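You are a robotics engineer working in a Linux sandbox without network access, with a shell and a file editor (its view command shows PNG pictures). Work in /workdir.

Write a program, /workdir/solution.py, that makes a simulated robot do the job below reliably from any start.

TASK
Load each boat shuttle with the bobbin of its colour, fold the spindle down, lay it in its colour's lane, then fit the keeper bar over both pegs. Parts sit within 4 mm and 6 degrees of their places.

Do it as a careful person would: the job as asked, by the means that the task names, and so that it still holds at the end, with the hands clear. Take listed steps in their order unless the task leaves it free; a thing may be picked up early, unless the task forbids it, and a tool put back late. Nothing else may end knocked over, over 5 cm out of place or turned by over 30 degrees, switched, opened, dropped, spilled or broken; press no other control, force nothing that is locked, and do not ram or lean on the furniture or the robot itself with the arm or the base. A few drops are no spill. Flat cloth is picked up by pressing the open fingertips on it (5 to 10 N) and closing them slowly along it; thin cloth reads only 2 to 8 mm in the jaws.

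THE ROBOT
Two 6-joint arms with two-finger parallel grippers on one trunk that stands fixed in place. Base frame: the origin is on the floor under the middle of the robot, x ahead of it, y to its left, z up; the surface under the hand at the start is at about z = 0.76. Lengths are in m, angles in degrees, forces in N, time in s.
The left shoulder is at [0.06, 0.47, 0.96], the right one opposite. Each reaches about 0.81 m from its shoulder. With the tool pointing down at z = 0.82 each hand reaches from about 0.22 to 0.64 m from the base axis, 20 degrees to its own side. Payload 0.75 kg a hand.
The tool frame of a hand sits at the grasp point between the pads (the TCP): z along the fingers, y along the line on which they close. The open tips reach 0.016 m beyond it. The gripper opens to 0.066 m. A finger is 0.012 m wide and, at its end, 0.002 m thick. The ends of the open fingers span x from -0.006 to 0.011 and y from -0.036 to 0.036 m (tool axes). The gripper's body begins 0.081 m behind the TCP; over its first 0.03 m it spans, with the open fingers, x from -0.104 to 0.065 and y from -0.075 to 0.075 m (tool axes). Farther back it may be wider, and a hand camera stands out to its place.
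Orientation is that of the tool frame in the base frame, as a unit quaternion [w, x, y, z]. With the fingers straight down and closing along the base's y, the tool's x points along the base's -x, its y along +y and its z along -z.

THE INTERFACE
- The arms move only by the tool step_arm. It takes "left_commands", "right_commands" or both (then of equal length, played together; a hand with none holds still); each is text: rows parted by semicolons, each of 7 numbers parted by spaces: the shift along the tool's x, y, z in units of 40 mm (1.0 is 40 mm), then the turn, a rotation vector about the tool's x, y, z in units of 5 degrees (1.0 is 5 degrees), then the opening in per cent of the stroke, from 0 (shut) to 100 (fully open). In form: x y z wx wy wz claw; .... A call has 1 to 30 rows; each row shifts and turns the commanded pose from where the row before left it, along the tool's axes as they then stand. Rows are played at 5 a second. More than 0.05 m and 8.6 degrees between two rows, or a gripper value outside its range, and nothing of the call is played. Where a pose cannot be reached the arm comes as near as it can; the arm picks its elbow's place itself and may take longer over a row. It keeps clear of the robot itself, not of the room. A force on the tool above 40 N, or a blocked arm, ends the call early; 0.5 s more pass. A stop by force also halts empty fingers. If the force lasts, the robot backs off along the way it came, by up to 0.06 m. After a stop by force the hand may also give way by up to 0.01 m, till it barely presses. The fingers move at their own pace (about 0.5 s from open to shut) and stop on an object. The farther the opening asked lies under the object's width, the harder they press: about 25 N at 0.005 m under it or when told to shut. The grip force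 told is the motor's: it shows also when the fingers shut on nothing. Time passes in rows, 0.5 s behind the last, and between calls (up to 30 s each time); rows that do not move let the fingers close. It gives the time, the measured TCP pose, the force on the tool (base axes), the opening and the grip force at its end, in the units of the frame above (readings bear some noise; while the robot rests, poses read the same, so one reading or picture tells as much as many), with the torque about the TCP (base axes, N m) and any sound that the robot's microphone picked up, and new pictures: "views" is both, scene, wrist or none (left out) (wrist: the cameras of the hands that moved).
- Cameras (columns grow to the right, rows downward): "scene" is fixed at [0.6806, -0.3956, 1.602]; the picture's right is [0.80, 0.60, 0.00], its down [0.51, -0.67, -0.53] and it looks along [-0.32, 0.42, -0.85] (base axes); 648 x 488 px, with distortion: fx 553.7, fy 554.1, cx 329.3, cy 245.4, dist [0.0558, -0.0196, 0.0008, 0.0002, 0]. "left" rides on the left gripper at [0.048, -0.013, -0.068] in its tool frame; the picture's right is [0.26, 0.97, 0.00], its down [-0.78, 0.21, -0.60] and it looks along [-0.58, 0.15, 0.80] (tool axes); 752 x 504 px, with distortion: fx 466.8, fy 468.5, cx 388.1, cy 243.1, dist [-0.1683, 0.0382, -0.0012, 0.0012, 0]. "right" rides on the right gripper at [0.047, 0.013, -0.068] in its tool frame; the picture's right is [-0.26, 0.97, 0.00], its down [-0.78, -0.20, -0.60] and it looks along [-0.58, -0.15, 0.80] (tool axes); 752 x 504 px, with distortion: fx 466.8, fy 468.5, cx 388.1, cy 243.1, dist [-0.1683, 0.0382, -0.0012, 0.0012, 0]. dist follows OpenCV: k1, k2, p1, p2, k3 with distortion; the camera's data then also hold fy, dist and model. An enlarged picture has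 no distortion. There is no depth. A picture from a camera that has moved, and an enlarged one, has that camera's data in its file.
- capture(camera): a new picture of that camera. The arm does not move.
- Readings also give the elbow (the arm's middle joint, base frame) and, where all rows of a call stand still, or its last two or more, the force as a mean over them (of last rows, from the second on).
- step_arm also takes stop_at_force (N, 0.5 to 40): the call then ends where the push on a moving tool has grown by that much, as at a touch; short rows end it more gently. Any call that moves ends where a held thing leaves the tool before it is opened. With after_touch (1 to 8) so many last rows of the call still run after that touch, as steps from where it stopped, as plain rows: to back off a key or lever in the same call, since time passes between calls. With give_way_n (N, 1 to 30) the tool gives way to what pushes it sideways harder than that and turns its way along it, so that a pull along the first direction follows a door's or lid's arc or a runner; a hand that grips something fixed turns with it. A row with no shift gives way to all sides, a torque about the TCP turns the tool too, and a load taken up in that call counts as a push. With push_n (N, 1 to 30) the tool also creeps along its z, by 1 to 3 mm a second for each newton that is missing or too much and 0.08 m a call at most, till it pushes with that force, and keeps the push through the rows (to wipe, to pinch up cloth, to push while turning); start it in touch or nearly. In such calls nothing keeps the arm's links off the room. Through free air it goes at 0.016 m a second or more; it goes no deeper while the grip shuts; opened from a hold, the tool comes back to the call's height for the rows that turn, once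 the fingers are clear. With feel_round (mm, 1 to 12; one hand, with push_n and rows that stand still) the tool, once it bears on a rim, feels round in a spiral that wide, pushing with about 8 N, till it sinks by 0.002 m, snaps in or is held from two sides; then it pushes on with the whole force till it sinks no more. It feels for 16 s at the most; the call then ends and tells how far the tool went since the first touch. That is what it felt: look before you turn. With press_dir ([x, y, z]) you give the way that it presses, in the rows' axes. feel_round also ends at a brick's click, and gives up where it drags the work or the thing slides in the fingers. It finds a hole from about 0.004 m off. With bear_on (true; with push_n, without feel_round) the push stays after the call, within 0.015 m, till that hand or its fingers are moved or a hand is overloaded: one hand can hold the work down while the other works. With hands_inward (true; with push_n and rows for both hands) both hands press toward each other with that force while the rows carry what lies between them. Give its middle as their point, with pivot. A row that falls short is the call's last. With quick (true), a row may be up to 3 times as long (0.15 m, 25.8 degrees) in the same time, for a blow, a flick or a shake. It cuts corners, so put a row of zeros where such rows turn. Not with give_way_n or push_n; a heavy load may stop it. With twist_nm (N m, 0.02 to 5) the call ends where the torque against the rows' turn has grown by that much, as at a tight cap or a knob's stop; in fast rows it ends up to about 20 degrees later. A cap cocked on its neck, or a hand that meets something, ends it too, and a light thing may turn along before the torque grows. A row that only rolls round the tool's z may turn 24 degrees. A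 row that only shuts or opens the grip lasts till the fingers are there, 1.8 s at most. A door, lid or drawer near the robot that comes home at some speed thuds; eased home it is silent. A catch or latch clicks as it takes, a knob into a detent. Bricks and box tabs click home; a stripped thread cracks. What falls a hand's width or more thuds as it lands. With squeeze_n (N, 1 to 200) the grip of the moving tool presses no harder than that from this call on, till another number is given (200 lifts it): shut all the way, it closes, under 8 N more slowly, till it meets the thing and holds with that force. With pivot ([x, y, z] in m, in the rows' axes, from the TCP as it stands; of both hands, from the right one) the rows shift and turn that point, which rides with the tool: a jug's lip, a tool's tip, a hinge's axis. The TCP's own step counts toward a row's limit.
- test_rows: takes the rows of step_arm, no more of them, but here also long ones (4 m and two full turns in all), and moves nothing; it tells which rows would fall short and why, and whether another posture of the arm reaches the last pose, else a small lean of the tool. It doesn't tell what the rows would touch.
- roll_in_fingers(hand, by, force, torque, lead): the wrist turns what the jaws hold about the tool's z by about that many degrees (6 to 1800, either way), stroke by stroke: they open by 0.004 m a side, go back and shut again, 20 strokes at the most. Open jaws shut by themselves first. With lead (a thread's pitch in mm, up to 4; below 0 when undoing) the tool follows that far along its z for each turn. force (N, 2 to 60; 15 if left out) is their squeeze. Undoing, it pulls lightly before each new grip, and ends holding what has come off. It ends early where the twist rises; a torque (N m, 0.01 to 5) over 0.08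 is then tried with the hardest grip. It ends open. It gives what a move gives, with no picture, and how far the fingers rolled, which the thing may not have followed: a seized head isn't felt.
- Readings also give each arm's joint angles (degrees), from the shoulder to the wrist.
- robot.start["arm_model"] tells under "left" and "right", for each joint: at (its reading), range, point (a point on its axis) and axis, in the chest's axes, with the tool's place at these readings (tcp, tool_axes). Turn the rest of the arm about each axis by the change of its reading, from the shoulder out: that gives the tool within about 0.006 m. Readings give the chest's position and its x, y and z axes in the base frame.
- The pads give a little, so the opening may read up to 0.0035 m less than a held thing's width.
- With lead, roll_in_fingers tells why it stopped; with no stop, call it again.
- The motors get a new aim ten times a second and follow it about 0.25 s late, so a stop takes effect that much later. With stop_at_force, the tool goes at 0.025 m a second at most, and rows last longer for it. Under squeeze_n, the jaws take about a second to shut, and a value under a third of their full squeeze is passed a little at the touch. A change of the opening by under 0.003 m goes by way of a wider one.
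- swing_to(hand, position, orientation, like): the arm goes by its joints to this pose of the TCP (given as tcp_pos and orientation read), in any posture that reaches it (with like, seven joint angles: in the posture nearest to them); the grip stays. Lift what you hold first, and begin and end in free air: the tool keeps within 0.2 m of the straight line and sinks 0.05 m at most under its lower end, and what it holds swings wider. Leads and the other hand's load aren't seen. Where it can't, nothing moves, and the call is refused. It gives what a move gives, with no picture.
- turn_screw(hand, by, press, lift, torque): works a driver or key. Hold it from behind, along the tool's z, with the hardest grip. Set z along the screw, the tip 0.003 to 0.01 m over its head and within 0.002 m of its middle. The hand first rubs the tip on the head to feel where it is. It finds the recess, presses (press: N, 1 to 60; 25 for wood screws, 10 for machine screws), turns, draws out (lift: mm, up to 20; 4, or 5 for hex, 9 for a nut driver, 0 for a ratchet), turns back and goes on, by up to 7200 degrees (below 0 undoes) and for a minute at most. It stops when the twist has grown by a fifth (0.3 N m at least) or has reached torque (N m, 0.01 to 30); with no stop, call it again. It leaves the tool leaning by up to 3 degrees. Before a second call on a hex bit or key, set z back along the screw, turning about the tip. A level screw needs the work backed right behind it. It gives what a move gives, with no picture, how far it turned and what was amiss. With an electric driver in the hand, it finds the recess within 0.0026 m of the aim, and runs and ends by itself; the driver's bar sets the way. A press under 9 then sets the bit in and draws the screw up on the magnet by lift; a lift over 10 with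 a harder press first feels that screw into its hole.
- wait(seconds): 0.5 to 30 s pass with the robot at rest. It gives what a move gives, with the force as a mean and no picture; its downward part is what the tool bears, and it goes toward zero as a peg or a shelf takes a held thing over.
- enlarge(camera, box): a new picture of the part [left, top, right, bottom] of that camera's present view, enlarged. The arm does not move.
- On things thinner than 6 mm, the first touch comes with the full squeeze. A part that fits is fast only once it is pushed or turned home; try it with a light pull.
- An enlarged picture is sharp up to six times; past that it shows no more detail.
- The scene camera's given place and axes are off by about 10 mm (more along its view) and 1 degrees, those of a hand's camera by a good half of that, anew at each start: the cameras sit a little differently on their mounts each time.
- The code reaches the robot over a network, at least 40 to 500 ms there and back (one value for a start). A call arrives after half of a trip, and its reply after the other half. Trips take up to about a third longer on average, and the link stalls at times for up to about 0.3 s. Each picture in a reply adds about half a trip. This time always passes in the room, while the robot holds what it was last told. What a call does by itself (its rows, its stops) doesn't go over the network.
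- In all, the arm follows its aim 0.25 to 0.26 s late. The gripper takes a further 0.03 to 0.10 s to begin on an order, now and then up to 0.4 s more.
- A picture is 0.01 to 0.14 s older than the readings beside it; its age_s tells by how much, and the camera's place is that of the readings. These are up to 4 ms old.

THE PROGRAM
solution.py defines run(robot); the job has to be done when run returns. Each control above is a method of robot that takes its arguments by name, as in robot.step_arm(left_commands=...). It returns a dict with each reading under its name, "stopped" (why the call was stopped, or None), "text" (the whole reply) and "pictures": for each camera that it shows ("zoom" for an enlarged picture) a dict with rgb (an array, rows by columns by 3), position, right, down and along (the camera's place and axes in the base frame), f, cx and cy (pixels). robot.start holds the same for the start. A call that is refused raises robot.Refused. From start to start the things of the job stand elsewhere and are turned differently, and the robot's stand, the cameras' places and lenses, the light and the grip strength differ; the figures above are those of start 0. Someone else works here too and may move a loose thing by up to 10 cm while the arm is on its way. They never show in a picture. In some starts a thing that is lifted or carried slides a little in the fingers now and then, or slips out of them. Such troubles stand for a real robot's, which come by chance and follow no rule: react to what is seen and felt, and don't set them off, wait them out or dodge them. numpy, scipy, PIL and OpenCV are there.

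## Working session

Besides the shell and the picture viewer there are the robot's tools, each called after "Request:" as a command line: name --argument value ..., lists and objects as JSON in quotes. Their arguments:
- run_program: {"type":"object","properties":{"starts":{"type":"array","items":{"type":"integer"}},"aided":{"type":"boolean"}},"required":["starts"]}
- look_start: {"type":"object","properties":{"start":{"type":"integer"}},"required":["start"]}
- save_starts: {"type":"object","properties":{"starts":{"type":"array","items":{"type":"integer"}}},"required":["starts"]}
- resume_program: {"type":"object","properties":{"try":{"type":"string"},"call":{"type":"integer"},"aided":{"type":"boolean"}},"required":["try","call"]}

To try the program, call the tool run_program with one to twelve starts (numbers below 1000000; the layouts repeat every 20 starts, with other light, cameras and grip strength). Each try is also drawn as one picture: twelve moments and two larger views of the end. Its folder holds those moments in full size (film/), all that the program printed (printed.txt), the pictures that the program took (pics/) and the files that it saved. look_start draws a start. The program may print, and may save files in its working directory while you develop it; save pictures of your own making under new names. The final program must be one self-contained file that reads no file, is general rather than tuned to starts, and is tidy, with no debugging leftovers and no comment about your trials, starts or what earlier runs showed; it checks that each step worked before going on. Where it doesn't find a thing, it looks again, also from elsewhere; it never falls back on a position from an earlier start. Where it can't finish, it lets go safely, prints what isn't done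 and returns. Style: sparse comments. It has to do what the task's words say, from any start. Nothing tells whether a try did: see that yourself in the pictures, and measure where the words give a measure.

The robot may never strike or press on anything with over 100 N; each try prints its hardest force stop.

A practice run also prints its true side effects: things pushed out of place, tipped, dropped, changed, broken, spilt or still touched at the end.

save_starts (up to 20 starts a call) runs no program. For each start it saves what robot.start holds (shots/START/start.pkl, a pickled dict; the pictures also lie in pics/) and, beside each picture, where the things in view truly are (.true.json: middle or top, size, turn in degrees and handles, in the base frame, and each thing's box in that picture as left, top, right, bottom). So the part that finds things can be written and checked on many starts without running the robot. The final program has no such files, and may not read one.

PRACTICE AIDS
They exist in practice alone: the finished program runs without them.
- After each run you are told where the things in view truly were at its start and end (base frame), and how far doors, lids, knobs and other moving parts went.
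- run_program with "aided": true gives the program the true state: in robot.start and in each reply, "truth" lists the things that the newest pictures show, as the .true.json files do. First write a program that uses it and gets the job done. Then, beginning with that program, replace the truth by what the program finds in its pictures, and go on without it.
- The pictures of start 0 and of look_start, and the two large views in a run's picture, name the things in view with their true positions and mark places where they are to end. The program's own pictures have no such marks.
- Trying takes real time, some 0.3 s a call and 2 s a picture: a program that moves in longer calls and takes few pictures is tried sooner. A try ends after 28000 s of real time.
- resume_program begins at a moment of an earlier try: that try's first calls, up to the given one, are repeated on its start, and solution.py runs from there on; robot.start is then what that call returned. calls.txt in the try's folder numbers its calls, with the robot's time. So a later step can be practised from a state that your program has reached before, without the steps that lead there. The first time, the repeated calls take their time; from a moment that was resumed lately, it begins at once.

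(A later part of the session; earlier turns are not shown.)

```bash
cd /workdir && cat dev/p7*.py dev/p8*.py
```

```text
# ---------------------------------------------------------------- handling

def backed(tool, distance=55):
    """The pose from which the tool comes in."""
    return frame(unit(Z - tool[:3, 2]) * distance * MM) @ tool


class Hands:
    """Getting about, looking, taking and leaving."""

    def __init__(self, robot):
        self.robot, self.world = robot, World(robot)
        self.left, self.right = self.world.arms
        self.calibrated = []

    # ------------------------------------------------------------ getting about

    def travel(self, arm, tool):
        angles = arm.posture(tool)
        if angles is None:
            raise Setback(f"the {arm.side} arm cannot reach")
        arm.follow(Surroundings(self.world, arm).route(angles), 20 if self.world.load_of(arm) else 32)

    def park(self, but=None):
        for arm in self.world.arms:
            shoulder = arm.linkage.pivots[1]
            spot = frame((shoulder[0] + 0.22, shoulder[1], TABLE + 0.28)) @ pointing(0)
            if arm is not but and length(gap(spot, arm.tool.pose)[:3]) > 40 * MM:
                self.travel(arm, spot)

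    def cost(self, around, tool, opening, lift):
        """How awkward a tool pose is, with the way in from lift mm above; infinite if it can't be had."""
        arm = around.arm
        angles = arm.posture(tool) if tool[2, 2] < -0.3 else None
        above = None if angles is None else arm.linkage.solve(raised(tool, lift), angles)
        if above is None:
            return np.inf
        fingers, body = around.clearance(angles, opening)
        if fingers < 0.5 or body < 4:
            return np.inf
        slack = min(arm.linkage.slack(angles), arm.linkage.slack(above)) / DEG
        blind = hidden(self.world.scene_camera.pose[:3, 3], raised(tool, -40)[None, :3, 3], arm.solids(angles, opening))[0]
        return max(0, 20 - slack) + 2 * max(0, 4 - fingers) + max(0, 18 - body) + 6 * blind + abs(angles[5]) + abs(angles[3])

    def choose(self, arm, part, goals, lift):
        """The best grasp for taking the part and setting it at one of the goals, or None."""
        around = Surroundings(self.world, arm, [part])
        options = [(penalty + self.cost(around, part.pose @ grasp, part.opening, 50), grasp) for penalty, grasp in part.grasps()]
        least, best = np.inf, None
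        for cost, grasp in sorted(options, key=lambda option: option[0]):
            if cost >= least:
                break
            cost += min(self.cost(around, goal @ grasp, part.width + 8, lift) for goal in goals)
            if cost < least:
                least, best = cost, grasp
        return best

    def best_seat(self, arm, part, base, seats, lift):
        """The seat on base that the arm can best bring the held part to."""
        around = Surroundings(self.world, arm)
        costs = [self.cost(around, base.pose @ seat @ inverse(part.local), part.width + 5, lift) for seat in seats]
        if np.isinf(min(costs)):
            self.set_down(arm, part, self.table_spots(part))
            raise Setback(f"the {part.name} cannot be brought to its place as it was held")
        return seats[np.argmin(costs)]

    # ------------------------------------------------------------ finding things

    def aim_camera(self, arm, point, swing=0, tilt=0):
        """Turns the hand camera on a point, if it can; swing is the view's turn away from the arm's direction."""
        self.park(but=arm)
        ray = np.array((0.35, -0.35, 1) if self.world.load_of(arm) else (0, -0.2, 1))
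        target = carry(arm.camera.local, unit(ray) * 0.26)
        around = Surroundings(self.world, arm)
        for share, lean in itertools.product((1, 0.5), (0, 12, -12, 24, 36)):
            azimuth = heading(point - arm.linkage.pivots[1]) + share * swing * DEG
            tool = frame(point) @ pointing(azimuth, (tilt + lean) * DEG) @ inverse(frame(target))
            angles = arm.posture(tool)
            if angles is not None and around.least(angles) > 30 and tool[2, 3] > TABLE + 0.12:
                self.travel(arm, tool)
                return True
        return False

    def look_at(self, point, parts):
        arm = min(self.world.arms, key=lambda arm: length(point - arm.linkage.pivots[1]))
        if not self.world.load_of(arm):
            arm.open_to(OPEN)
        return self.world.glance(arm, *parts) if self.aim_camera(arm, point) else {}

    def calibrate(self, arm):
        """Shows the hand camera, from several sides, parts that the scene camera has just seen."""
        world = self.world
        if arm in self.calibrated:
            return
        self.find(world.rack)
        near = min((part for part in world.loose if part.found and part is not world.bar and not world.holder(part)),
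                   key=lambda part: length(part.pose[:3, 3] - arm.linkage.pivots[1]))
        arm.open_to(OPEN)
        for part, swing, tilt in ((world.rack, 0, 10), (world.rack, 70, -10), (world.rack, -60, 0),
                                  (near, 0, 0), (near, 70, -10), (near, -60, 15)):
            if self.aim_camera(arm, part.pose[:3, 3], swing, tilt):
                world.glance(arm, part, witnessed=world.scan(part))
        self.calibrated.append(arm)

    def looks(self, parts):
        """Ever more thorough looks for the parts; each gives those that it shows."""
        world = self.world

        def known():
            return (part for part in list(parts) if part in parts and part.found)

        for part in known():
            yield world.inspect(*[p for p in known() if length(p.pose[:3, 3] - part.pose[:3, 3]) < 0.12])
        self.park()
        yield world.scan(*parts)
        for part in known():
            yield world.inspect(part)
        for part in known():
            yield self.look_at(part.pose[:3, 3], parts)
        for part in parts:
            if part.parent is not None and not world.holder(part):
                world.leave(part)
            part.missed = True
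        self.park()
        spots = lattice((0.36, 0.54), (0.08, -0.1, 0.26, -0.28, 0.44), (TABLE,))
        for spot in spots:
            yield world.zoom(spot + lattice((-0.16, 0.16), (-0.16, 0.16), (0,)), *parts)
        for spot in spots[np.argsort(spots[:, 1])]:
            yield self.look_at(spot, parts)

    def find(self, *parts):
        missing = list(parts)
        for seen in self.looks(missing):
            missing[:] = [part for part in missing if part not in seen]
            if not missing:
                return
        for part in missing:
            part.placed = False
        raise Setback("cannot find the " + " or the ".join(part.name for part in missing))

    def watch(self, arm, *parts):
        """Looks with both cameras, and stops if a part is not where it should show."""
        seen = self.world.inspect(*parts)
        seen |= self.world.glance(arm, *parts, witnessed=seen)
        for part in parts:
            if part.missed and part not in seen and not self.world.holder(part):
                raise Setback(f"the {part.name} is not where it was")
        self.check_hold(arm)
        return seen

    # ------------------------------------------------------------ taking and leaving

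    def check_hold(self, arm):
        part = self.world.load_of(arm)
        if part is not None and arm.opening < part.width - 6:
            self.world.leave(part)
            part.placed = False
            raise Setback(f"the {part.name} slipped out of the fingers")

    def pick(self, arm, part, base, seats, lift):
        """Takes the part so that it can be brought to one of the seats on base."""
        world = self.world
        self.calibrate(arm)
        self.park(but=arm)
        for _ in range(4):
            grasp = self.choose(arm, part, [base.pose @ seat for seat in seats], lift)
            if grasp is None:
                raise Setback(f"the {arm.side} hand finds no grasp on the {part.name}")
            planned = part.pose @ grasp
            arm.open_to(part.opening)
            self.travel(arm, backed(planned))
            if part not in self.watch(arm, part):
                raise Setback(f"the {part.name} does not show")
            if length(carry(part.pose @ grasp, np.eye(3) * 0.08) - carry(planned, np.eye(3) * 0.08)).max() < 10 * MM:
                break
        else:
            raise Setback(f"the {part.name} does not stay put")
        self.calibrated.remove(arm)
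        arm.go(backed(part.pose @ grasp, 25), part.pose @ grasp, pace=14)
        world.glance(arm, part)
        if length(arm.miss(part.pose @ grasp, [0 * X]))[0] > 10:
            raise Setback(f"the fingers did not get round the {part.name}")
        arm.settle(part.pose @ grasp, 1.3, tries=3)
        arm.grip(0)
        if not -5 < arm.opening - part.width < 2.5:
            arm.grip(part.opening)
            raise Setback(f"the fingers missed the {part.name}")
        self.calibrated.append(arm)
        if part.round:
            if part.pose[2, 2] > 0.9 and part.pose[2, 3] > TABLE + 5 * MM:
                world.fixtures.append(carry(frame((*part.pose[:2, 3], TABLE)), [post(0, 4, 0, 38), post(0, 25, 0, 12)]))
            if grasp[2, 2] > 0:
                part.local = part.local @ part.reversal
        world.clamp(part, arm)
        arm.go(raised(arm.tool.pose, 45 if part.round else 32), pace=12, free=False)
        world.glance(arm, part)
        self.check_hold(arm)

    def take(self, part, base, seats, lift):
        """Gets the part into the left hand, with the right one's help if need be."""
        if part.parent is not self.left.tool:
            self.find(base, part)
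            self.park(but=self.left)
            if self.world.holder(part) or self.choose(self.left, part, [base.pose @ seat for seat in seats], lift) is None:
                self.pass_over(part, base, seats, lift)
            self.pick(self.left, part, base, seats, lift)
        elif base.missed or not base.found:
            self.find(base)
        self.park(but=self.left)
        return self.best_seat(self.left, part, base, seats, lift)

    def pass_over(self, part, base, seats, lift):
        """The right hand sets the part on the rack, where both hands reach."""
        rack = self.world.rack
        spots = self.rack_spots(part)
        if not spots:
            raise Setback(f"there is no room to pass the {part.name} over")
        if part.parent is not self.right.tool:
            self.pick(self.right, part, rack, spots, 40)
        self.set_down(self.right, part, [rack.pose @ spot for spot in spots])
        self.park(but=self.left)
        self.find(part)

    def rack_spots(self, part):
        """A bobbin stands in an empty lane; the bar lies on the laid shuttles."""
        rack = self.world.rack
        lanes = np.array(list(rack.lanes.values()))
        if part.round:
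            return [shift(x, y, rack.floor) @ spin(Z * azimuth * DEG) for x in lanes for y in (-60, 60) for azimuth in range(0, 360, 45)]

        def is_borne(spot):
            points = carry(spot, np.outer(np.arange(-100, 101, 4), X) * MM) / MM
            borne = (np.abs(points[:, :1] - lanes).min(1) < 13) & (np.abs(points[:, 1]) < 75)
            return borne[:19].any() and borne[-19:].any() and room(carry(spot, part.skin), rack.solids[1:]) > 10 * MM

        return list(filter(is_borne, [shift(x, y, rack.floor + 26.4) @ spin(Z * yaw * DEG)
                                      for x in (-56, -28, 0, 28, 56) for y in (-35, 0, 35) for yaw in range(0, 360, 15)]))

    def table_spots(self, part):
        solids = self.world.solids_but(part)
        spots = [frame(place) @ spin(Z * yaw * DEG) for place in lattice((0.4, 0.44), np.arange(-0.3, 0.46, 0.02), (TABLE,))
                 for yaw in range(0, 360, 45)]
        return [spot for spot in spots if room(carry(spot, part.skin), solids) > 12 * MM]

    def set_down(self, arm, part, spots):
        self.park(but=arm)
        around = Surroundings(self.world, arm)
        costs = [self.cost(around, spot @ inverse(part.local), part.width + 8, 40)
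                 + 40 * length(spot[:3, 3] - self.left.linkage.pivots[1]) for spot in spots]
        if np.isinf(min(costs, default=np.inf)):
            raise Setback(f"there is no room to set the {part.name} down")
        spot = spots[np.argmin(costs)]
        self.travel(arm, raised(spot @ inverse(part.local), 30))
        self.watch(arm, part)
        arm.go(raised(spot @ inverse(part.local), 6), pace=12)
        arm.go(raised(spot @ inverse(part.local), -0.5), pace=5, free=False)
        self.release(arm, part)

    def release(self, arm, part, base=None):
        self.check_hold(arm)
        arm.grip(part.width + 9)
        self.world.leave(part, base)
        arm.go(backed(arm.tool.pose, 50), pace=14)

    def recover(self):
        """Gets the hands clear and looks at everything anew."""
        world = self.world
        for arm in world.arms:
            with suppress(Setback):
                self.check_hold(arm)
            part = world.load_of(arm)
            for height in (100, 60, 30):
                away = raised(arm.tool.pose, height) if part else backed(arm.tool.pose, height)
                if arm.tool.pose[2, 3] < TABLE + 0.19 and arm.line([away]):
                    arm.go(away, pace=12, free=False)
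                    break
        self.park()
        world.scan(*world.loose)
        for spindle in world.spindles.values():
            spindle.missed = True


# ---------------------------------------------------------------- the job

class Job(Hands):
    def load(self, colour):
        world, arm = self.world, self.left
        bobbin, spindle, shuttle = world.bobbins[colour], world.spindles[colour], world.shuttles[colour]
        self.find(shuttle)
        if spindle.missed:
            self.gauge(shuttle, spindle)
        seat = self.take(bobbin, shuttle, [spindle.local @ seat for seat in spindle.seats()], 95)

        def at(depth):
            return shuttle.pose @ seat @ shift(z=spindle.tip - spindle.collar - depth) @ inverse(bobbin.local)

        self.approach(arm, lambda: at(-20), shuttle, bobbin)
        arm.go(at(-5))
        self.watch(arm, shuttle, bobbin)
        mouth = [bobbin.local[:3, 3]]
        arm.settle(at(-3), 1, mouth)
        arm.creep(at(7), mouth, free=False)
        for depth in (7, 25, 55, 84):
            if depth > 7:
                arm.go(at(depth), pace=8, free=False)
            note("depth", depth, arm.miss(at(depth), mouth), arm.reply["left_contact_force"])
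            if arm.miss(at(depth), mouth)[0, 2] > 5.5:
                raise Setback(f"the {bobbin.name} does not slide on")
        world.inspect(shuttle, bobbin)
        if length(arm.miss(at(84), mouth))[0] > 6 or shuttle.missed:
            raise Setback(f"the {bobbin.name} missed its spindle")
        self.release(arm, bobbin, spindle)
        world.thread(bobbin, spindle)
        spindle.loosen(spindle.free_play / 4)
        self.find(shuttle, bobbin)
        note("seat", bobbin.local[:3, 3] / MM, spindle.angle)

    def gauge(self, shuttle, spindle):
        """Looks from the side at a bare spindle that may have been knocked."""
        arm, middle = self.left, carry(shuttle.pose, np.array([-35, 0, 55]) * MM)
        across = heading(shuttle.pose[:3, 1]) - heading(middle - arm.linkage.pivots[1])
        for swing in (across / DEG % 180, across / DEG % 180 - 180):
            if self.aim_camera(arm, middle, swing, 25) and spindle in self.world.glance(arm, shuttle, spindle):
                note("gauged", spindle.angle)
                return

    def fold(self, colour):
        world, arm = self.world, self.left
        bobbin, spindle, shuttle = world.bobbins[colour], world.spindles[colour], world.shuttles[colour]
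        self.find(shuttle, bobbin)
        self.park(but=arm)
        around, start = Surroundings(world, arm, [shuttle]), spindle.angle

        def touch(angle, hold, off=0):
            """Tool pose with the leading corner of the fingertips on the bobbin's back."""
            corner = (shuttle.hinge @ spin(Y * angle * DEG) @ shift(-9.5 - off, 0, 78))[:3, 3]
            return shuttle.pose @ frame(corner) @ hold

        holds = [(abs(tilt) / 4, spin(-Y * tilt * DEG) @ shift(-6, 0, 16) @ half @ pointing(0))
                 for tilt in (0, 15, -15, 30, -30) for half in HALF_TURNS]
        cost, hold = min(((penalty + self.cost(around, touch(start, hold, 14), 7, 35) + self.cost(around, touch(90, hold), 7, 35), hold)
                          for penalty, hold in holds), key=lambda option: option[0])
        if np.isinf(cost):
            raise Setback(f"the {spindle.name} is out of reach")
        arm.open_to(7)
        self.approach(arm, lambda: raised(touch(start, hold, 14), 35), shuttle, bobbin)
        arm.go(touch(start, hold, 12))
        arm.settle(touch(start, hold, 12), 2, tries=2)
        for end in (30, 65, 93 if start < 75 else 184 - start):
            if end > start:
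                arm.go(*[touch(angle, hold) for angle in np.linspace(start, end, 5)], pace=8, free=False)
                spindle.set_angle(min(end, 90), 15)
                if end < 90:
                    world.inspect(shuttle, bobbin)
                start = end
                note("fold", end, spindle.angle, arm.miss(touch(end, hold), [0 * X]), arm.reply["left_contact_force"])
        arm.go(raised(arm.tool.pose, 60))
        self.find(shuttle, bobbin)
        note("folded", spindle.angle, bobbin.local[:3, 3] / MM)

    def lay(self, colour):
        world, arm = self.world, self.left
        shuttle, rack = world.shuttles[colour], world.rack
        seat = self.take(shuttle, rack, rack.lane_seats(colour), 50)

        def at(aside, height, lean=1):
            """With lean, one corner of the hull hangs lowest; aside is the shift towards that corner."""
            return (rack.pose @ seat @ shift(aside, aside, height) @ spin(lean * DEG * np.array([-9, 1.6, 0]))
                    @ inverse(shuttle.local))

        self.approach(arm, lambda: at(0, 45, 0), rack, shuttle)
        arm.go(at(-2.5, 16))
        self.watch(arm, rack, shuttle)
        ends = carry(shuttle.local, np.array([(-70, 0, 0), (70, 0, 0)]) * MM)
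        arm.settle(at(-2.5, 13), 1.3, ends, tries=3)
        for stage in ((-2.5, 7), (2, 7), (2, 3, 0.3), (0.5, -0.5, 0)):
            if len(stage) == 2:
                arm.creep(at(*stage), ends, free=False)
            else:
                arm.go(at(*stage), pace=5, free=False)
            note("stage", stage, untwist(inverse(rack.pose @ seat) @ shuttle.pose) / np.repeat([MM, DEG], 3), arm.reply["left_contact_force"])
        world.inspect(rack, shuttle)
        note("held", untwist(inverse(rack.pose @ seat) @ shuttle.pose) / np.repeat([MM, DEG], 3))
        self.release(arm, shuttle, rack)
        world.glance(arm, rack, shuttle)
        self.find(rack, shuttle)
        note("laid", untwist(inverse(seat) @ shuttle.local) / np.repeat([MM, DEG], 3))

    def fit_bar(self, _):
        world, arm = self.world, self.left
        bar, rack = world.bar, world.rack
        seat = self.take(bar, rack, rack.bar_seats(), 50)

        def at(height):
            return rack.pose @ shift(z=height) @ seat @ inverse(bar.local)

        self.approach(arm, lambda: at(38), rack, bar)
        arm.go(at(26))
        self.watch(arm, rack, bar)
        holes = carry(bar.local, np.outer(rack.pegs, X) * MM)
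        arm.settle(at(24), 0.9, holes)
        arm.creep(at(14), holes, free=False)
        for height in (14, 0.5):
            if height < 14:
                arm.go(at(height), pace=5, free=False)
            note("height", height, arm.miss(at(height), holes).ravel(), arm.reply["left_contact_force"])
            if arm.miss(at(height), holes)[:, 2].mean() > 5:
                raise Setback("the bar does not slide over the pegs")
        world.inspect(rack, bar)
        self.release(arm, bar, rack)
        world.glance(arm, rack, bar)
        self.find(rack, bar)
        note("bar", untwist(inverse(seat) @ bar.local) / np.repeat([MM, DEG], 3))

    def approach(self, arm, tool, *parts):
        """Travels to the pose that tool() gives, again if the parts turn out to lie elsewhere."""
        for _ in range(3):
            planned = tool()
            self.travel(arm, planned)
            self.watch(arm, *parts)
            if length(gap(tool(), planned)[:3]) < 12 * MM and length(gap(tool(), planned)[3:]) < 10 * DEG:
                return
        raise Setback(f"the {parts[0].name} does not stay put")

    # ------------------------------------------------------------ what is done

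    def is_seated(self, part, base, seats):
        if not (part.found and base.found) or self.world.holder(part):
            return False
        errors = [untwist(inverse(base.pose @ seat) @ part.pose) for seat in seats]
        return any(length(error[:3]) < 3 * MM and length(error[3:]) < 3.5 * DEG and abs(error[4]) < 1.2 * DEG for error in errors)

    def undone(self):
        """The next step for each colour, and for the bar; as (step, colour, part that it moves, words)."""
        world, steps = self.world, []
        for colour in COLOURS:
            bobbin, spindle, shuttle = world.bobbins[colour], world.spindles[colour], world.shuttles[colour]
            if bobbin.parent is not spindle:
                steps.append((self.load, colour, bobbin, f"load the {shuttle.name}"))
            elif spindle.angle < 86.5:
                steps.append((self.fold, colour, spindle, f"fold the {spindle.name} down"))
            elif not self.is_seated(shuttle, world.rack, world.rack.lane_seats(colour)):
                steps.append((self.lay, colour, shuttle, f"lay the {shuttle.name} in its lane"))
        if not self.is_seated(world.bar, world.rack, world.rack.bar_seats()):
            steps.append((self.fit_bar, None, world.bar, "fit the keeper bar"))
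        return steps

    def next_step(self, tries):
        """What is in a hand comes first, the bar last, and a step that keeps failing waits for the others."""
        def rank(step):
            action, _, part, words = step
            return (not self.world.holder(part), tries[words] // 2, (self.fold, self.load, self.lay, self.fit_bar).index(action),
                    length(part.pose[:3, 3] - self.left.linkage.pivots[1]))

        steps = self.undone()
        steps = [step for step in steps if tries[step[3]] < TRIES and (step[0] != self.fit_bar or len(steps) == 1)]
        return min(steps, key=rank, default=None)

    def attempt(self, action, *arguments):
        try:
            action(*arguments)
            return True
        except (Setback, self.robot.Refused) as trouble:
            print(f"Setback: {trouble}")
            return False

    def survey(self):
        """With the hands out of the way, looks at all parts."""
        world = self.world
        self.park()
        seen = world.scan(*world.loose)
        for group in (world.shuttles.values(), [world.bar, *world.bobbins.values()]):
            parts = [part for part in (world.rack, *group) if part.found]
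            seen |= world.inspect(*parts) if parts else {}
        if unseen := [part for part in world.loose if part not in seen]:
            self.find(*unseen)

    def work(self):
        world, tries = self.world, Counter()
        self.attempt(self.survey)
        for arm in (self.right, self.left):
            self.attempt(self.calibrate, arm)
        while step := self.next_step(tries):
            action, colour, part, words = step
            for arm in world.arms:
                if world.load_of(arm) not in (None, part):
                    self.attempt(self.put_away, arm)
            tries[words] += 1
            if not self.attempt(action, colour):
                any(self.attempt(self.recover) for _ in range(2))
            if not self.next_step(tries):
                for arm in world.arms:
                    if world.load_of(arm):
                        self.attempt(self.put_away, arm)
                    arm.open_to(OPEN)
                self.attempt(self.survey)
        words = [step[3] for step in self.undone()]
        print("Not done: " + "; ".join(words) if words else "All three shuttles are loaded and laid, and the bar is fitted.")

    def put_away(self, arm):
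        part = self.world.load_of(arm)
        self.set_down(arm, part, self.table_spots(part))


def run(robot):
    Job(robot).work()
```

```bash
cd /workdir && cat dev/dbg.py dev/t5.py dev/replay.py dev/lib.py dev/ed.py dev/sm.sh dev/mont.py; ls runs | tail -30
```

```text
# ================= development wrapper
import pickle, time, traceback, os
np.set_printoptions(precision=2, suppress=True, linewidth=220)
_log = open('log.txt', 'w'); _S = dict(n=0, clock=0, pic=0, truth={}, t0=time.process_time()); _rec = []
def note(*a): print('%3d %5.0f' % (_S['n'], _S['clock']), *a, file=_log, flush=True)
def _overlay(world, view):
    im = np.ascontiguousarray((view.rgb ** .8 * 255).astype('u1')[:, :, ::-1]); ci = inverse(view.camera.pose)
    for p in world.parts:
        if not p.found: continue
        so = carry(ci, np.concatenate([carry(o.pose, o.solids) for o in world.parts if o.found and o is not p] + [world.arm_solids(view.camera)]))
        pose = ci @ p.pose; o = view.outline(p, pose, so)
        if len(o[0]) == 0: continue
        reach = max(2, .7 * view.focal[0] * MM / max(length(pose[:3, 3]), .08))
        px, ac, th = view.trace(pose, o, reach); uv = view.project(carry(pose, o[0])); hit = th & (np.abs(((px - uv) * ac).sum(1)) < .35 * reach)
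        for (u, v), h in zip(uv, hit): cv2.circle(im, (int(round(u)), int(round(v))), 1, (0, 255, 0) if h else (0, 0, 255), -1)
    return im
class _Robot:
    def __init__(s, r): s.r = r; s.start = r.start; s.Refused = r.Refused; _rec.append(('start', {}, r.start))
    def __getattr__(s, name):
        def call(**kw):
            out = getattr(s.r, name)(**kw); _S['n'] += 1; _S['clock'] = out.get('clock', _S['clock'])
            _rec.append((name, kw, {k: v for k, v in out.items() if k != 'pictures'}))
            if out.get('stopped'): note('STOPPED', out['stopped'])
            for line in out.get('text', '').splitlines():
                if any(w in line.lower() for w in ('sound', 'thud', 'click', 'short', 'heard')): note('TEXT', line[:200])
            return out
        return call
_study = World.study
def study(self, picture, camera, wanted=(), *a, **k):
    _S['seen'] = []; _sightings.clear()
    before = {p.name: p.pose for p in self.parts if p.found}
    r = _study(self, picture, camera, wanted, *a, **k); _S['pic'] += 1
    cam = 'scene' if camera is self.scene_camera else 'left' if camera is self.arms[0].camera else 'right'
    note('  pic', cam, ' '.join(_S['seen']), *[('MISS:' if p.missed else 'hid:') + ''.join(w[:2] for w in p.name.split()) for p in wanted if p not in r])
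    os.makedirs('ov', exist_ok=True)
    cv2.imwrite('ov/%03d_%s.jpg' % (_S['n'], cam), _overlay(self, View(picture, camera, self.arm_solids(camera))), [1, 88])
    return r
World.study = study
_accept = World.accept
def accept(self, camera, part, sighting, wanted, witness):
    _S['obs'] = None; new = _S.get('loose') == 'NEW'; _S['loose'] = 'NEW' if new else ''; r = _accept(self, camera, part, sighting, wanted, witness)
    if r and (wanted or _S['loose']): _S['seen'].append(_S['obs'] + ('W' if witness and '!' in _S['loose'] else ''))
    elif not r: _S['seen'].append('rej:%s[%d/%d%s]' % (''.join(w[:2] for w in part.name.split()), sighting.hits, sighting.points, _S['loose']))
    _S['loose'] = ''
    return r
World.accept = accept
_observe = Belief.observe
def observe(self, node, origin, seen, weight):
    e = self.relation(node, origin)[0]; chi = _surprise(self, node, origin, seen, weight); d = untwist(inverse(e) @ seen); b = _sightings.get(id(seen)) or Sighting(seen)
    _S['obs'] = '%s[%d/%d x%.0f%s %.1fmm %.1fd]' % (''.join(w[:2] for w in node.name.split()), b.hits, b.points, chi, _S['loose'], length(d[:3]) / MM, length(d[3:]) / DEG)
    _observe(self, node, origin, seen, weight)
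Belief.observe = observe
_surprise = Belief.surprise
def surprise(self, *a):
    c = _surprise(self, *a)
    if c >= 30: _S['loose'] += '!%d' % c
    return c
Belief.surprise = surprise
_discover = World.discover
def discover(self, *a): _S['loose'] = 'NEW'; _discover(self, *a)
World.discover = discover
_sightings = {}; _sinit = Sighting.__init__
def sinit(self, *a, **k): _sinit(self, *a, **k); _sightings[id(self.pose)] = self
Sighting.__init__ = sinit
def _wrap(cls, name):
    f = getattr(cls, name)
    def g(self, *a, **k):
        note(name, *[getattr(x, 'name', getattr(x, 'side', x)) for x in a if isinstance(x, (str, Part, Arm))])
        try: return f(self, *a, **k)
        except Setback as e:
            if not hasattr(e, 'told'): e.told = 1; note('SETBACK', name, e)
            raise
    setattr(cls, name, g)
for _n in 'load fold lay fit_bar survey'.split(): _wrap(Job, _n)
for _n in 'pick pass_over set_down recover'.split(): _wrap(Hands, _n)
_attempt = Job.attempt
def attempt(self, action, *a):
    def act(*a):
        try: action(*a)
        except self.robot.Refused as e: note('REFUSED', e); raise
    if _S['n'] > 900: raise KeyError('too many calls')
    return _attempt(self, act, *a)
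Job.attempt = attempt
_settle = Arm.settle
def settle(self, goal, tolerance, points=((0, 0, 0),), *a, **k):
    n = _S['n']; _settle(self, goal, tolerance, points, *a, **k); note('  settle', _S['n'] - n, self.miss(goal, points).ravel())
Arm.settle = settle
_grip = Arm.grip
def grip(self, *a, **k):
    _grip(self, *a, **k); note('  grip', a, '->', round(self.opening, 1), self.reply[self.side + '_finger_force'], 'tilt %.0f' % np.degrees(np.arccos(-self.tool.pose[2, 2])), 'q', np.round(self.angles / DEG))
Arm.grip = grip
_follow = Arm.follow; _moves = []
def follow(self, path, *a, **k):
    before = (self.angles, self.aim, self.lag.state.copy())
    try: _follow(self, path, *a, **k)
    finally: _moves.append((_S['n'], self.side, *before, np.array(path), self.aim, self.angles, k.get('free', a[1] if len(a) > 1 else True)))
Arm.follow = follow
_run = run
def run(robot):
    try: _run(_Robot(robot))
    except Exception:
        note(traceback.format_exc()); print(traceback.format_exc()[-300:])
    note('END cpu %.0f pics %d' % (time.process_time() - _S['t0'], _S['pic']))
    pickle.dump(_rec, open('rec.pkl', 'wb')); pickle.dump(_moves, open('moves.pkl', 'wb'))
import sys; sys.path.insert(0,'/workdir/dev')
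from replay import *
import sys
run=sys.argv[1]; g=program(run); globals().update({k:v for k,v in g.items() if k[0]!='_'}); run=sys.argv[1]
R=Replay(run,int(sys.argv[2])); J=Job(g['_Robot'](R))
try: J.work()
except R.End as e: print(e)
w=J.world
"""replay a recorded run through the current code (valid while the call sequence is the same)"""
import sys,os,pickle,json,glob,cv2,numpy as np
os.environ.setdefault('OMP_NUM_THREADS','1')
import functools
@functools.lru_cache(None)
def index(run):
    rec=pickle.load(open(f'/workdir/runs/{run}/rec.pkl','rb')); fs=sorted(glob.glob(f'/workdir/runs/{run}/pics/*.png'),key=lambda f:int(os.path.basename(f).split('_')[0]))
    fs=[f for f in fs if not os.path.basename(f).startswith('000_')]
    ns=[n for n,(name,kw,r) in enumerate(rec) if name in('capture','enlarge') or kw.get('views') in('wrist','scene')]
    return dict(zip(ns,fs))
def pictures(run,n):
    out={}
    for f in [index(run)[n]] if n in index(run) else []:
        k=os.path.basename(f)[:-4].split('_')[1]; j=json.load(open(f[:-4]+'.json'))
        j={a:np.array(b) if isinstance(b,list) else b for a,b in j.items()}; j['rgb']=cv2.imread(f)[:,:,::-1].copy(); out[k]=j
    return out
class Replay:
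    class Refused(Exception): pass
    class End(BaseException): pass
    def __init__(s,run,upto=10**9):
        s.run=run; s.rec=pickle.load(open(f'/workdir/runs/{run}/rec.pkl','rb')); s.start=s.rec[0][2]; s.n=0; s.upto=upto
    def __getattr__(s,name):
        def call(**kw):
            s.n+=1
            if s.n>=len(s.rec) or s.n>s.upto: raise s.End('end')
            if s.rec[s.n][0]!=name or s.rec[s.n][1].get('views')!=kw.get('views'): raise s.End(f'diverged at {s.n}')
            return dict(s.rec[s.n][2],pictures=pictures(s.run,s.n))
        return call
def program(run=None):
    g={'__name__':'sol'}; f=f'/workdir/runs/{run}/solution.py' if run else '/workdir/solution.py'
    os.makedirs('/workdir/tmp',exist_ok=True); os.chdir('/workdir/tmp'); exec(compile(open(f).read(),f,'exec'),g); return g
import sys,glob,pickle,json,time,os
sys.path.insert(0,'/workdir/dev')
os.environ.setdefault('OMP_NUM_THREADS','1'); os.environ.setdefault('OPENBLAS_NUM_THREADS','1')
exec(compile(''.join(open(f).read() for f in sorted(glob.glob('/workdir/dev/p[0-9]_*.py'))),'/workdir/dev/all.py','exec'))
open('/workdir/dev/all.py','w').write(''.join(open(f).read() for f in sorted(glob.glob('/workdir/dev/p[0-9]_*.py'))))
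np.set_printoptions(precision=2,suppress=True,linewidth=220)
from mont import mont
class Fake:
    def __init__(s,start): s.start=start
def true_poses(things):
    out={}
    for t in things:
        n=t['name']; w=n.split()
        k=w[0]+' shuttle' if 'boat' in n else 'rack' if 'rack' in n else 'bar' if 'keeper' in n else w[0]+' bobbin' if 'bobbin' in n else None
        if k: out[k]=frame([*t['centre'][:2],t['foot_top_z'][0]],turn(Z*t['yaw']*DEG))
    return out
def overlay(world,view,parts=None,arms=True):
    im=np.ascontiguousarray((view.rgb**.8*255).astype('u1')[:,:,::-1]); ci=inverse(view.camera.pose)
    if arms:
        for s in carry(ci,world.arm_solids(view.camera)):
            for a,b in itertools.combinations(range(8),2):
                if bin(a^b).count('1')==1:
                    P=np.linspace(s[a],s[b],12); ok=P[:,2]>.01
                    if ok.sum()>1: cv2.polylines(im,[view.project(P[ok]).round().astype('i4')],False,(255,200,0),1)
    for p in parts or world.parts:
        if not p.found: continue
        so=carry(ci,np.concatenate([carry(o.pose,o.solids) for o in world.parts if o.found and o is not p]+[world.arm_solids(view.camera)]))
        pose=ci@p.pose; o=view.outline(p,pose,so)
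        if len(o[0])==0: continue
        sc=view.focal[0]*MM/max(length(pose[:3,3]),.08); reach=max(2,.7*sc)
        px,ac,th=view.trace(pose,o,reach); uv=view.project(carry(pose,o[0])); hit=th&(np.abs(((px-uv)*ac).sum(1))<.35*reach)
        for (u,v),h in zip(uv,hit): cv2.circle(im,(int(round(u)),int(round(v))),1,(0,255,0) if h else (0,0,255),-1)
    return im
def sub(f,a,b,n=1):
    f='/workdir/dev/'+{1:'p1_base',2:'p2_parts',3:'p3_view',4:'p4_arm',5:'p5_world',6:'p6_plan',7:'p7_job'}.get(f,f)+'.py'
    s=open(f).read(); assert s.count(a)>=1,(f,a); assert n==0 or s.count(a)==1,('multiple',a); open(f,'w').write(s.replace(a,b))
def between(f,a,b,new):
    f='/workdir/dev/'+{1:'p1_base',2:'p2_parts',3:'p3_view',4:'p4_arm',5:'p5_world',6:'p6_plan',7:'p7_job'}.get(f,f)+'.py'
    s=open(f).read(); assert s.count(a)==1,(s.count(a),a); i=s.index(a); j=s.index(b,i+1) if b else len(s); open(f,'w').write(s[:i]+new+s[j:])
#!/bin/sh
# summary of runs: sm.sh 010
for d in /workdir/runs/$1_*; do echo "== $(basename $d) $(tail -1 $d/log.txt)"; grep -E 'SETBACK|STOPPED|REFUSED|TEXT|Error' $d/log.txt | cut -c1-170 | head -${2:-12}; done
import sys,cv2,numpy as np,glob,os
def mont(out,files,cols=2,w=752,h=504):
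    ims=[]
    for f in files:
        im=cv2.imread(f) if isinstance(f,str) else f
        s=min(w/im.shape[1],h/im.shape[0]); im=cv2.resize(im,None,fx=s,fy=s,interpolation=cv2.INTER_AREA) if abs(s-1)>1e-3 else im
        c=np.zeros((h,w,3),np.uint8); c[:im.shape[0],:im.shape[1]]=im[:h,:w]
        if isinstance(f,str): cv2.putText(c,os.path.basename(f)[:-4],(5,18),0,.6,(0,255,255),2)
        ims.append(c)
    while len(ims)%cols: ims.append(np.zeros((h,w,3),np.uint8))
    cv2.imwrite(out,np.vstack([np.hstack(ims[i:i+cols]) for i in range(0,len(ims),cols)]))
if __name__=='__main__':
    d=sys.argv[2]; cols=int(os.environ.get('C',2)); w=int(os.environ.get('W',752))
    fs=[]
    for a in sys.argv[3:]: fs+=sorted(glob.glob(f'{d}/{a}*.[pj][np]g'))
    mont(sys.argv[1],fs,cols,w,int(w*504/752))
010_start1
010_start10
010_start17
010_start2
010_start3
010_start4
010_start6
010_start7
011_start11
011_start12
011_start13
011_start14
011_start15
011_start16
011_start18
011_start3
011_start4
011_start6
011_start8
011_start9
012_start20
012_start21
012_start22
012_start23
012_start24
012_start25
012_start26
012_start27
012_start28
012_start33
```

```bash
cd /workdir && dev/sm.sh 012 14; ls runs/012_start22; grep -n -v '  pic' runs/012_start28/log.txt | cut -c1-200 | tail -50
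```

```text
== 012_start20 302   620 END cpu 168 pics 147
== 012_start21 316   612 END cpu 161 pics 158
238   454 STOPPED stopped in row 1 (left hand): the held thing left the tool; the commanded pose is now the measured one
238   454 SETBACK pick the left arm stopped: stopped in row 1 (left hand): the held thing left the tool; the commanded pose is now the measured one
== 012_start22 723  1378 END cpu 547 pics 374
316   546 SETBACK fit_bar the bar does not slide over the pegs
319   554 SETBACK set_down there is no room to set the bar down
327   584 TEXT heard: thud, thud, thud, thud
377   688 SETBACK set_down there is no room to set the bar down
386   713 SETBACK pick the right hand finds no grasp on the purple shuttle
387   713 SETBACK set_down there is no room to set the bar down
388   713 SETBACK pick the right hand finds no grasp on the yellow shuttle
389   713 SETBACK set_down there is no room to set the bar down
403   738 SETBACK pick the right hand finds no grasp on the purple shuttle
404   738 SETBACK set_down there is no room to set the bar down
434   809 SETBACK set_down there is no room to set the bar down
460   859 SETBACK set_down there is no room to set the bar down
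487   903 SETBACK set_down there is no room to set the bar down
516   963 SETBACK set_down there is no room to set the bar down
== 012_start23 283   488 END cpu 147 pics 147
== 012_start24 303   554 END cpu 180 pics 158
== 012_start25 290   490 END cpu 144 pics 144
== 012_start26 293   570 END cpu 174 pics 146
== 012_start27 296   547 END cpu 158 pics 146
== 012_start28 233   369 END cpu 125 pics 131
205   363 STOPPED stopped in row 14 (left hand): the held thing left the tool; the commanded pose is now the measured one
205   363 SETBACK lay the left arm stopped: stopped in row 14 (left hand): the held thing left the tool; the commanded pose is now the measured one
209   369 SETBACK pick the right hand finds no grasp on the teal shuttle
211   369 SETBACK pick the right hand finds no grasp on the teal shuttle
213   369 SETBACK pick the right hand finds no grasp on the purple shuttle
215   369 SETBACK pick the right hand finds no grasp on the teal shuttle
217   369 SETBACK pick the right hand finds no grasp on the teal shuttle
219   369 SETBACK pick the right hand finds no grasp on the purple shuttle
221   369 SETBACK pick the right hand finds no grasp on the purple shuttle
223   369 SETBACK pick the right hand finds no grasp on the teal shuttle
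225   369 SETBACK pick the right hand finds no grasp on the teal shuttle
227   369 SETBACK pick the right hand finds no grasp on the purple shuttle
229   369 SETBACK pick the right hand finds no grasp on the purple shuttle
== 012_start33 299   573 END cpu 143 pics 147
calls.txt
film
film.png
log.txt
moves.pkl
ov
pics
printed.txt
rec.pkl
solution.py
188:211   369 pick right teal shuttle rack
189:211   369 SETBACK pick the right hand finds no grasp on the teal shuttle
190:211   369 recover
192:212   369 lay purple
194:213   369 pass_over purple shuttle rack
195:213   369 pick right purple shuttle rack
196:213   369 SETBACK pick the right hand finds no grasp on the purple shuttle
197:213   369 recover
199:214   369 lay teal
201:215   369 pass_over teal shuttle rack
202:215   369 pick right teal shuttle rack
203:215   369 SETBACK pick the right hand finds no grasp on the teal shuttle
204:215   369 recover
206:216   369 lay teal
208:217   369 pass_over teal shuttle rack
209:217   369 pick right teal shuttle rack
210:217   369 SETBACK pick the right hand finds no grasp on the teal shuttle
211:217   369 recover
213:218   369 lay purple
215:219   369 pass_over purple shuttle rack
216:219   369 pick right purple shuttle rack
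217:219   369 SETBACK pick the right hand finds no grasp on the purple shuttle
218:219   369 recover
220:220   369 lay purple
222:221   369 pass_over purple shuttle rack
223:221   369 pick right purple shuttle rack
224:221   369 SETBACK pick the right hand finds no grasp on the purple shuttle
225:221   369 recover
227:222   369 lay teal
229:223   369 pass_over teal shuttle rack
230:223   369 pick right teal shuttle rack
231:223   369 SETBACK pick the right hand finds no grasp on the teal shuttle
232:223   369 recover
234:224   369 lay teal
236:225   369 pass_over teal shuttle rack
237:225   369 pick right teal shuttle rack
238:225   369 SETBACK pick the right hand finds no grasp on the teal shuttle
239:225   369 recover
241:226   369 lay purple
243:227   369 pass_over purple shuttle rack
244:227   369 pick right purple shuttle rack
245:227   369 SETBACK pick the right hand finds no grasp on the purple shuttle
246:227   369 recover
248:228   369 lay purple
250:229   369 pass_over purple shuttle rack
251:229   369 pick right purple shuttle rack
252:229   369 SETBACK pick the right hand finds no grasp on the purple shuttle
253:229   369 recover
255:230   369 survey
259:233   369 END cpu 125 pics 131
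```

```bash
cd /workdir && sed -n 150,186p runs/012_start28/log.txt | cut -c1-220; ls runs/012_start28/ov | tail -32 | head -12; C=3 W=620 python3 dev/mont.py v/a.png runs/012_start28/ov 200 201 203 204 207 208
```

```text
181   325   pic left yesh[80/90 x1 0.3mm 0.2d] hid:ra
183   328   pic scene ra[212/221 x1 0.8mm 0.1d] yesh[67/67 x0 0.2mm 0.2d]
184   329   pic left ra[64/72 x7 0.9mm 0.2d] yesh[87/90 x1 0.5mm 0.2d]
185   331   settle 1 [ 0.44  0.88 -0.75  0.42  0.69 -0.27]
186   332 stage (-2.5, 7) [-3.46 -3.22  7.03 -9.42  1.27  0.02] [-5.9, 7.3, 1.4]
187   334 stage (2, 7) [ 0.41 -0.51  5.78 -9.45  1.26  0.18] [4.4, -4.0, 0.2]
188   336 stage (2, 3, 0.3) [-0.12 -0.54  0.67 -3.13  0.52  0.6 ] [6.6, -8.3, -2.9]
189   337 stage (0.5, -0.5, 0) [-0.82  0.13 -0.48 -0.18 -0.09  0.23] [5.0, -7.3, -0.1]
190   337   pic scene ra[199/211 x1 0.7mm 0.1d] yesh[67/70 x11 0.5mm 0.4d]
190   337 held [-0.57  0.21 -0.43 -0.17  0.02  0.26]
191   340   grip (45,) -> 45.0 0.1 tilt 0 q [46. 43. 75. -0. 63. 46.]
193   342   pic left ra[119/131 x5 0.7mm 0.1d] yesh[80/89 x2 0.5mm 0.9d]
194   342   pic scene ra[246/256 x1 0.7mm 0.1d] yesh[115/115 x5 0.7mm 0.6d]
194   342 laid [-0.44  0.66 -0.15  0.43  0.16  0.35]
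194   342 lay purple
195   342   pic scene ra[242/255 x1 0.6mm 0.1d]
196   342   pic scene push[57/64 x1 0.2mm 0.1d]
196   342 pick left purple shuttle rack
198   350   pic scene push[105/126 x1 0.2mm 0.1d]
199   352   pic left  hid:push
201   355   pic left push[75/80 x3 0.6mm 0.3d]
201   355   settle 0 [ 0.62 -1.03  0.77]
202   357   grip (0,) -> 35.3 23.2 tilt 0 q [ 16.  26. 110.  -0.  45.  11.]
204   359   pic left push[77/80 x1 0.8mm 0.8d]
205   363 STOPPED stopped in row 14 (left hand): the held thing left the tool; the commanded pose is now the measured one
205   363 SETBACK lay the left arm stopped: stopped in row 14 (left hand): the held thing left the tool; the commanded pose is now the measured one
205   363 recover
208   369   pic scene ra[294/318 x8 0.8mm 0.2d] yesh[107/126 x6 0.9mm 0.5d] tesh[124/126 x1!250 5.3mm 1.3d] push[120/124 x4NEW 0.9mm 2.2d] yebo[39/44 x0 0.1mm 0.3d] tebo[30/37 x2 0.6mm 0.3d] pubo[35/39 x12 1.6mm 0.4d] ba
208   369 lay teal
209   369   pic scene ra[303/318 x1 0.5mm 0.1d]
209   369 pass_over teal shuttle rack
209   369 pick right teal shuttle rack
209   369 SETBACK pick the right hand finds no grasp on the teal shuttle
209   369 recover
210   369   pic scene ra[292/318 x8 0.8mm 0.2d] yesh[106/126 x6 0.9mm 0.6d] tesh[124/126 x2 0.6mm 0.2d] push[120/124 x0 0.1mm 0.2d] yebo[39/44 x0 0.1mm 0.3d] tebo[31/38 x1 0.3mm 0.2d] pubo[35/39 x19 1.4mm 0.2d] ba[121/12
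210   369 lay teal
211   369   pic scene ra[303/318 x1 0.6mm 0.1d]
195_scene.jpg
196_scene.jpg
198_scene.jpg
199_left.jpg
201_left.jpg
204_left.jpg
208_scene.jpg
209_scene.jpg
210_scene.jpg
211_scene.jpg
212_scene.jpg
213_scene.jpg
```

View /workdir/v/a.png

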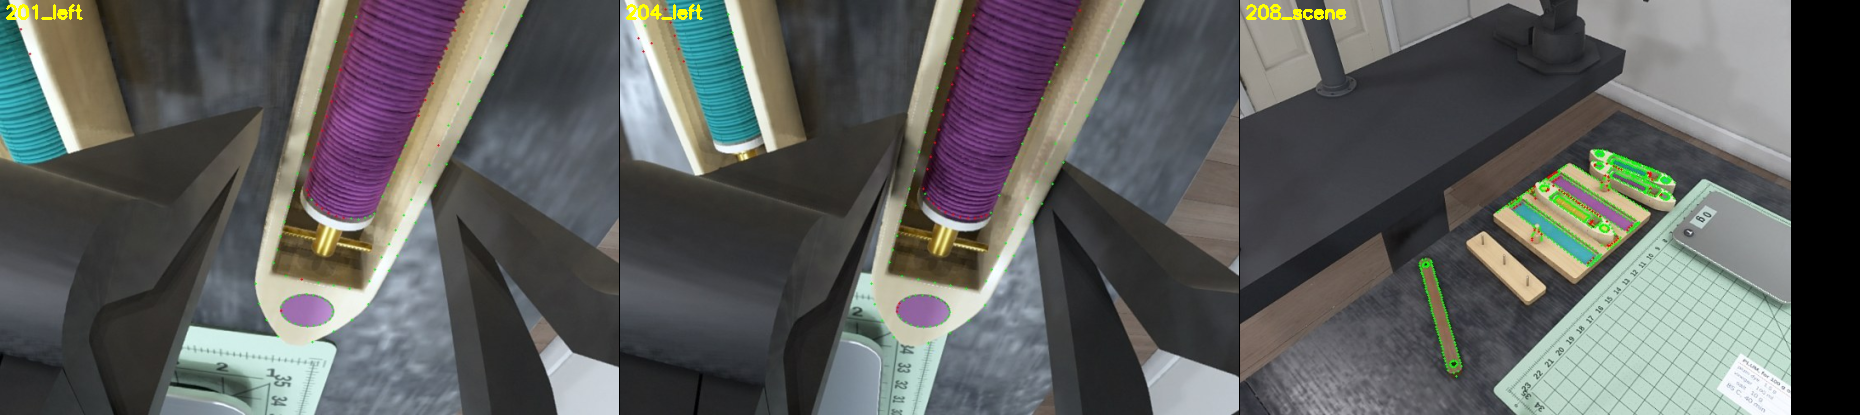

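```bash
cd /workdir && ls runs/012_start28/film | head -20; C=2 W=900 python3 dev/mont.py v/a.png runs/012_start28/ov 231 232
```

```text
00_0s.png
01_24s.png
02_50s.png
03_74s.png
04_94s.png
05_170s.png
06_237s.png
07_369s.png
08_379s.png
09_388s.png
10_399s.png
11_405s.png
```

View /workdir/v/a.png

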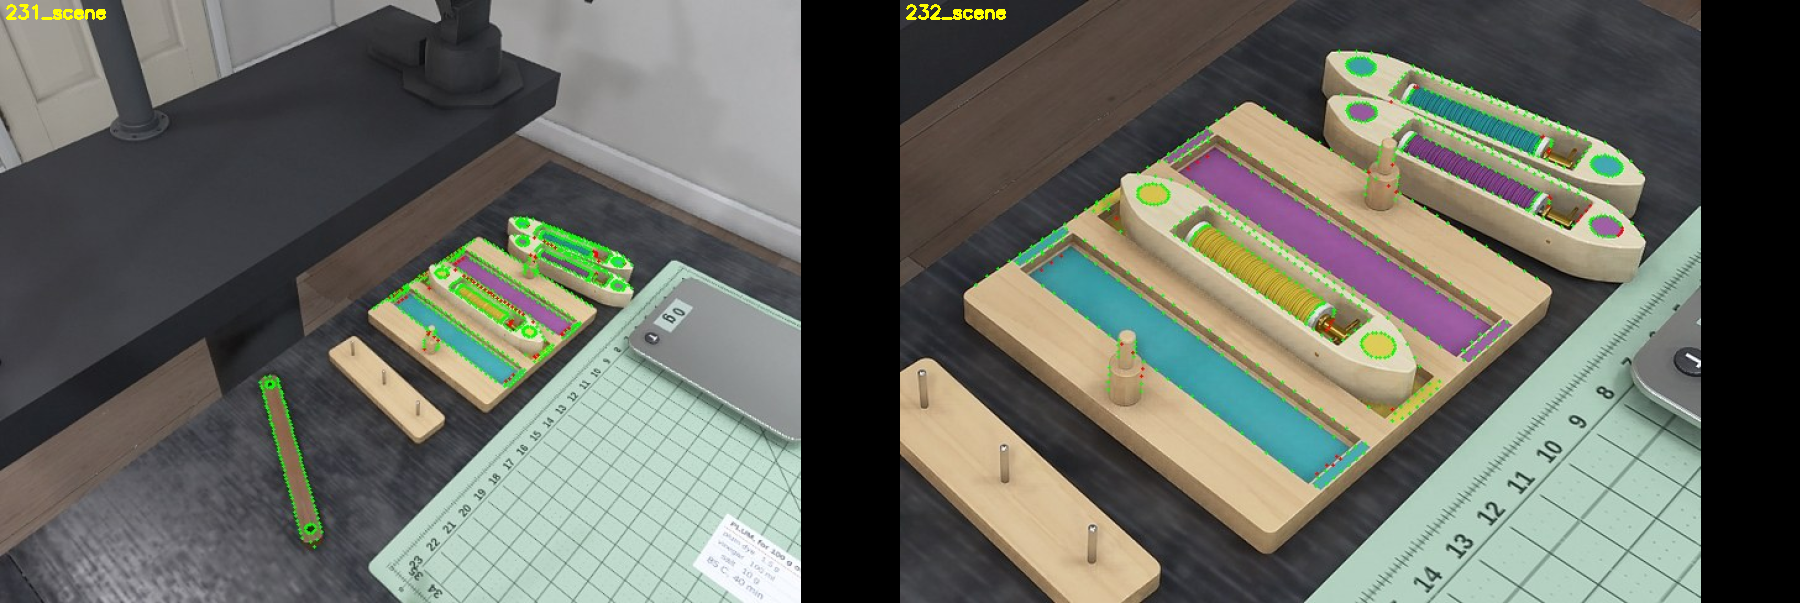

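```bash
cd /workdir && awk '$1>=255 && $1<=330' runs/012_start22/log.txt | cut -c1-230
```

```text
256   416   pic scene ra[113/138 x1 0.7mm 0.1d] yesh[103/103 x1 0.4mm 0.2d]
257   418   pic left yesh[86/93 x4 0.3mm 0.4d] hid:ra
257   418   settle 0 [-0.7   0.63  0.39 -0.69  0.44  0.66]
258   420 stage (-2.5, 7) [-2.67 -2.88  5.98 -9.38  1.28 -0.04] [-7.9, 6.8, 0.6]
259   421 stage (2, 7) [-1.24 -0.25  6.24 -9.26  1.57  0.05] [8.4, -5.5, -4.1]
260   424 stage (2, 3, 0.3) [ 1.23  0.2   1.46 -2.87  0.57  0.19] [7.1, -8.4, -4.0]
261   425 stage (0.5, -0.5, 0) [ 1.19 -0.48 -0.19 -0.16  0.12  0.15] [7.3, -7.7, -3.9]
262   425   pic scene yesh[97/98 x4 0.7mm 0.2d] hid:ra
262   425 held [ 1.39 -0.35  0.03 -0.12  0.12  0.14]
263   427   grip (45,) -> 45.0 0.1 tilt 0 q [43. 41. 79.  3. 61. 41.]
265   430   pic left yesh[73/88 x1 0.8mm 0.8d] hid:ra
266   430   pic scene yesh[126/126 x4 0.8mm 0.7d] hid:ra
268   436   pic scene  hid:ra
269   436   pic scene  hid:ra
271   444   pic left ra[115/123 x1 0.2mm 0.2d]
271   444 laid [ 1.44 -0.43 -0.03 -0.57  0.09  0.11]
271   444 fit_bar
272   444   pic scene ra[87/140 x2!230 7.1mm 0.5d] yesh[126/126 x1!99 5.3mm 0.4d] tesh[125/125 x1!128 5.2mm 0.5d] push[124/124 x1!77 5.1mm 0.4d]
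273   444   pic scene ba[110/136 x2 0.4mm 0.3d]
273   444 pass_over bar rack
273   444 pick right bar rack
276   457   pic scene ba[95/136 x2 0.9mm 0.4d]
277   458   pic right ba[73/75 x14!185 3.4mm 2.5d]W
279   461   pic right ba[37/42 x2 0.6mm 0.7d]
282   465   settle 3 [ 0.13  1.64 -1.03]
283   466   grip (0,) -> 19.0 33.2 tilt 26 q [19. 44. 83. 27. 67. 55.]
285   468   pic right ba[33/36 x1 1.1mm 1.6d]
285   468 set_down right bar
289   485   pic scene ba[107/120 x22 3.5mm 2.6d]
290   488   pic right ba[27/34 x6!67 3.3mm 1.5d]
293   495   grip (29,) -> 28.9 0.0 tilt 27 q [  65.   52.   59.  -25.   54. -121.]
297   504   pic scene ba[131/136 x6 3.8mm 1.6d]
297   504 pick left bar rack
299   511   pic scene ba[123/136 x1 2.2mm 0.4d]
300   514   pic left ba[56/69 x17 7.3mm 1.9d]
302   518   pic left ba[58/77 x3 1.1mm 0.5d]
305   523   settle 3 [-2.24  0.32 -3.21]
306   524   grip (0,) -> 19.0 33.3 tilt 1 q [51. 45. 68.  2. 69. 63.]
308   526   pic left ba[58/65 x1 1.1mm 0.3d]
310   535   pic scene ba[67/71 x3 1.8mm 0.5d] hid:ra
311   537   pic left ra[20/23 x1!103 5.7mm 0.4d] ba[57/64 x2 0.6mm 0.3d]
313   540   pic scene ba[62/72 x2 1.1mm 0.7d] yesh[111/112 x1!48 4.9mm 0.4d] tesh[90/90 x1!50 4.2mm 0.5d] push[111/111 x1!38 4.7mm 0.4d] hid:ra
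314   542   pic left ba[54/64 x1 0.4mm 0.1d] hid:ra
315   545   settle 1 [ 0.28  0.55  0.65  0.36  0.57 -1.1 ]
316   546 height 14 [ 0.88 -0.55  6.5   0.82 -0.54  4.41] [-5.9, 6.6, 3.6]
316   546 SETBACK fit_bar the bar does not slide over the pegs
316   546 recover
319   554   pic scene yesh[126/126 x8 1.0mm 0.8d] tesh[110/126 x8 0.7mm 1.8d] push[124/124 x8 1.1mm 0.8d] yebo[36/38 x7 1.3mm 1.6d] tebo[26/34 x13 1.4mm 0.2d] pubo[26/34 x10 1.3mm 0.1d] ba[98/111 x27 0.8mm 0.9d] hid:ra
319   554 set_down left bar
319   554 SETBACK set_down there is no room to set the bar down
319   554 lay teal
320   554   pic scene tesh[126/126 x5 0.4mm 0.0d] hid:ra
321   554   pic scene  hid:ra
322   554   pic scene  hid:ra
324   569   pic left rej:ba[58/64!37] hid:ra
326   576   pic scene ra[93/146 x10!88 5.3mm 1.6d]
326   576 pick left teal shuttle rack
327   584 TEXT heard: thud, thud, thud, thud
328   584   pic scene tesh[125/126 x4 0.5mm 0.3d]
329   587   pic left tesh[27/27 x0 0.8mm 0.3d]
```

```bash
cd /workdir && C=3 W=620 python3 dev/mont.py v/a.png runs/012_start22/ov 256 266 272 311 313 326
```

```text
(no output)
```

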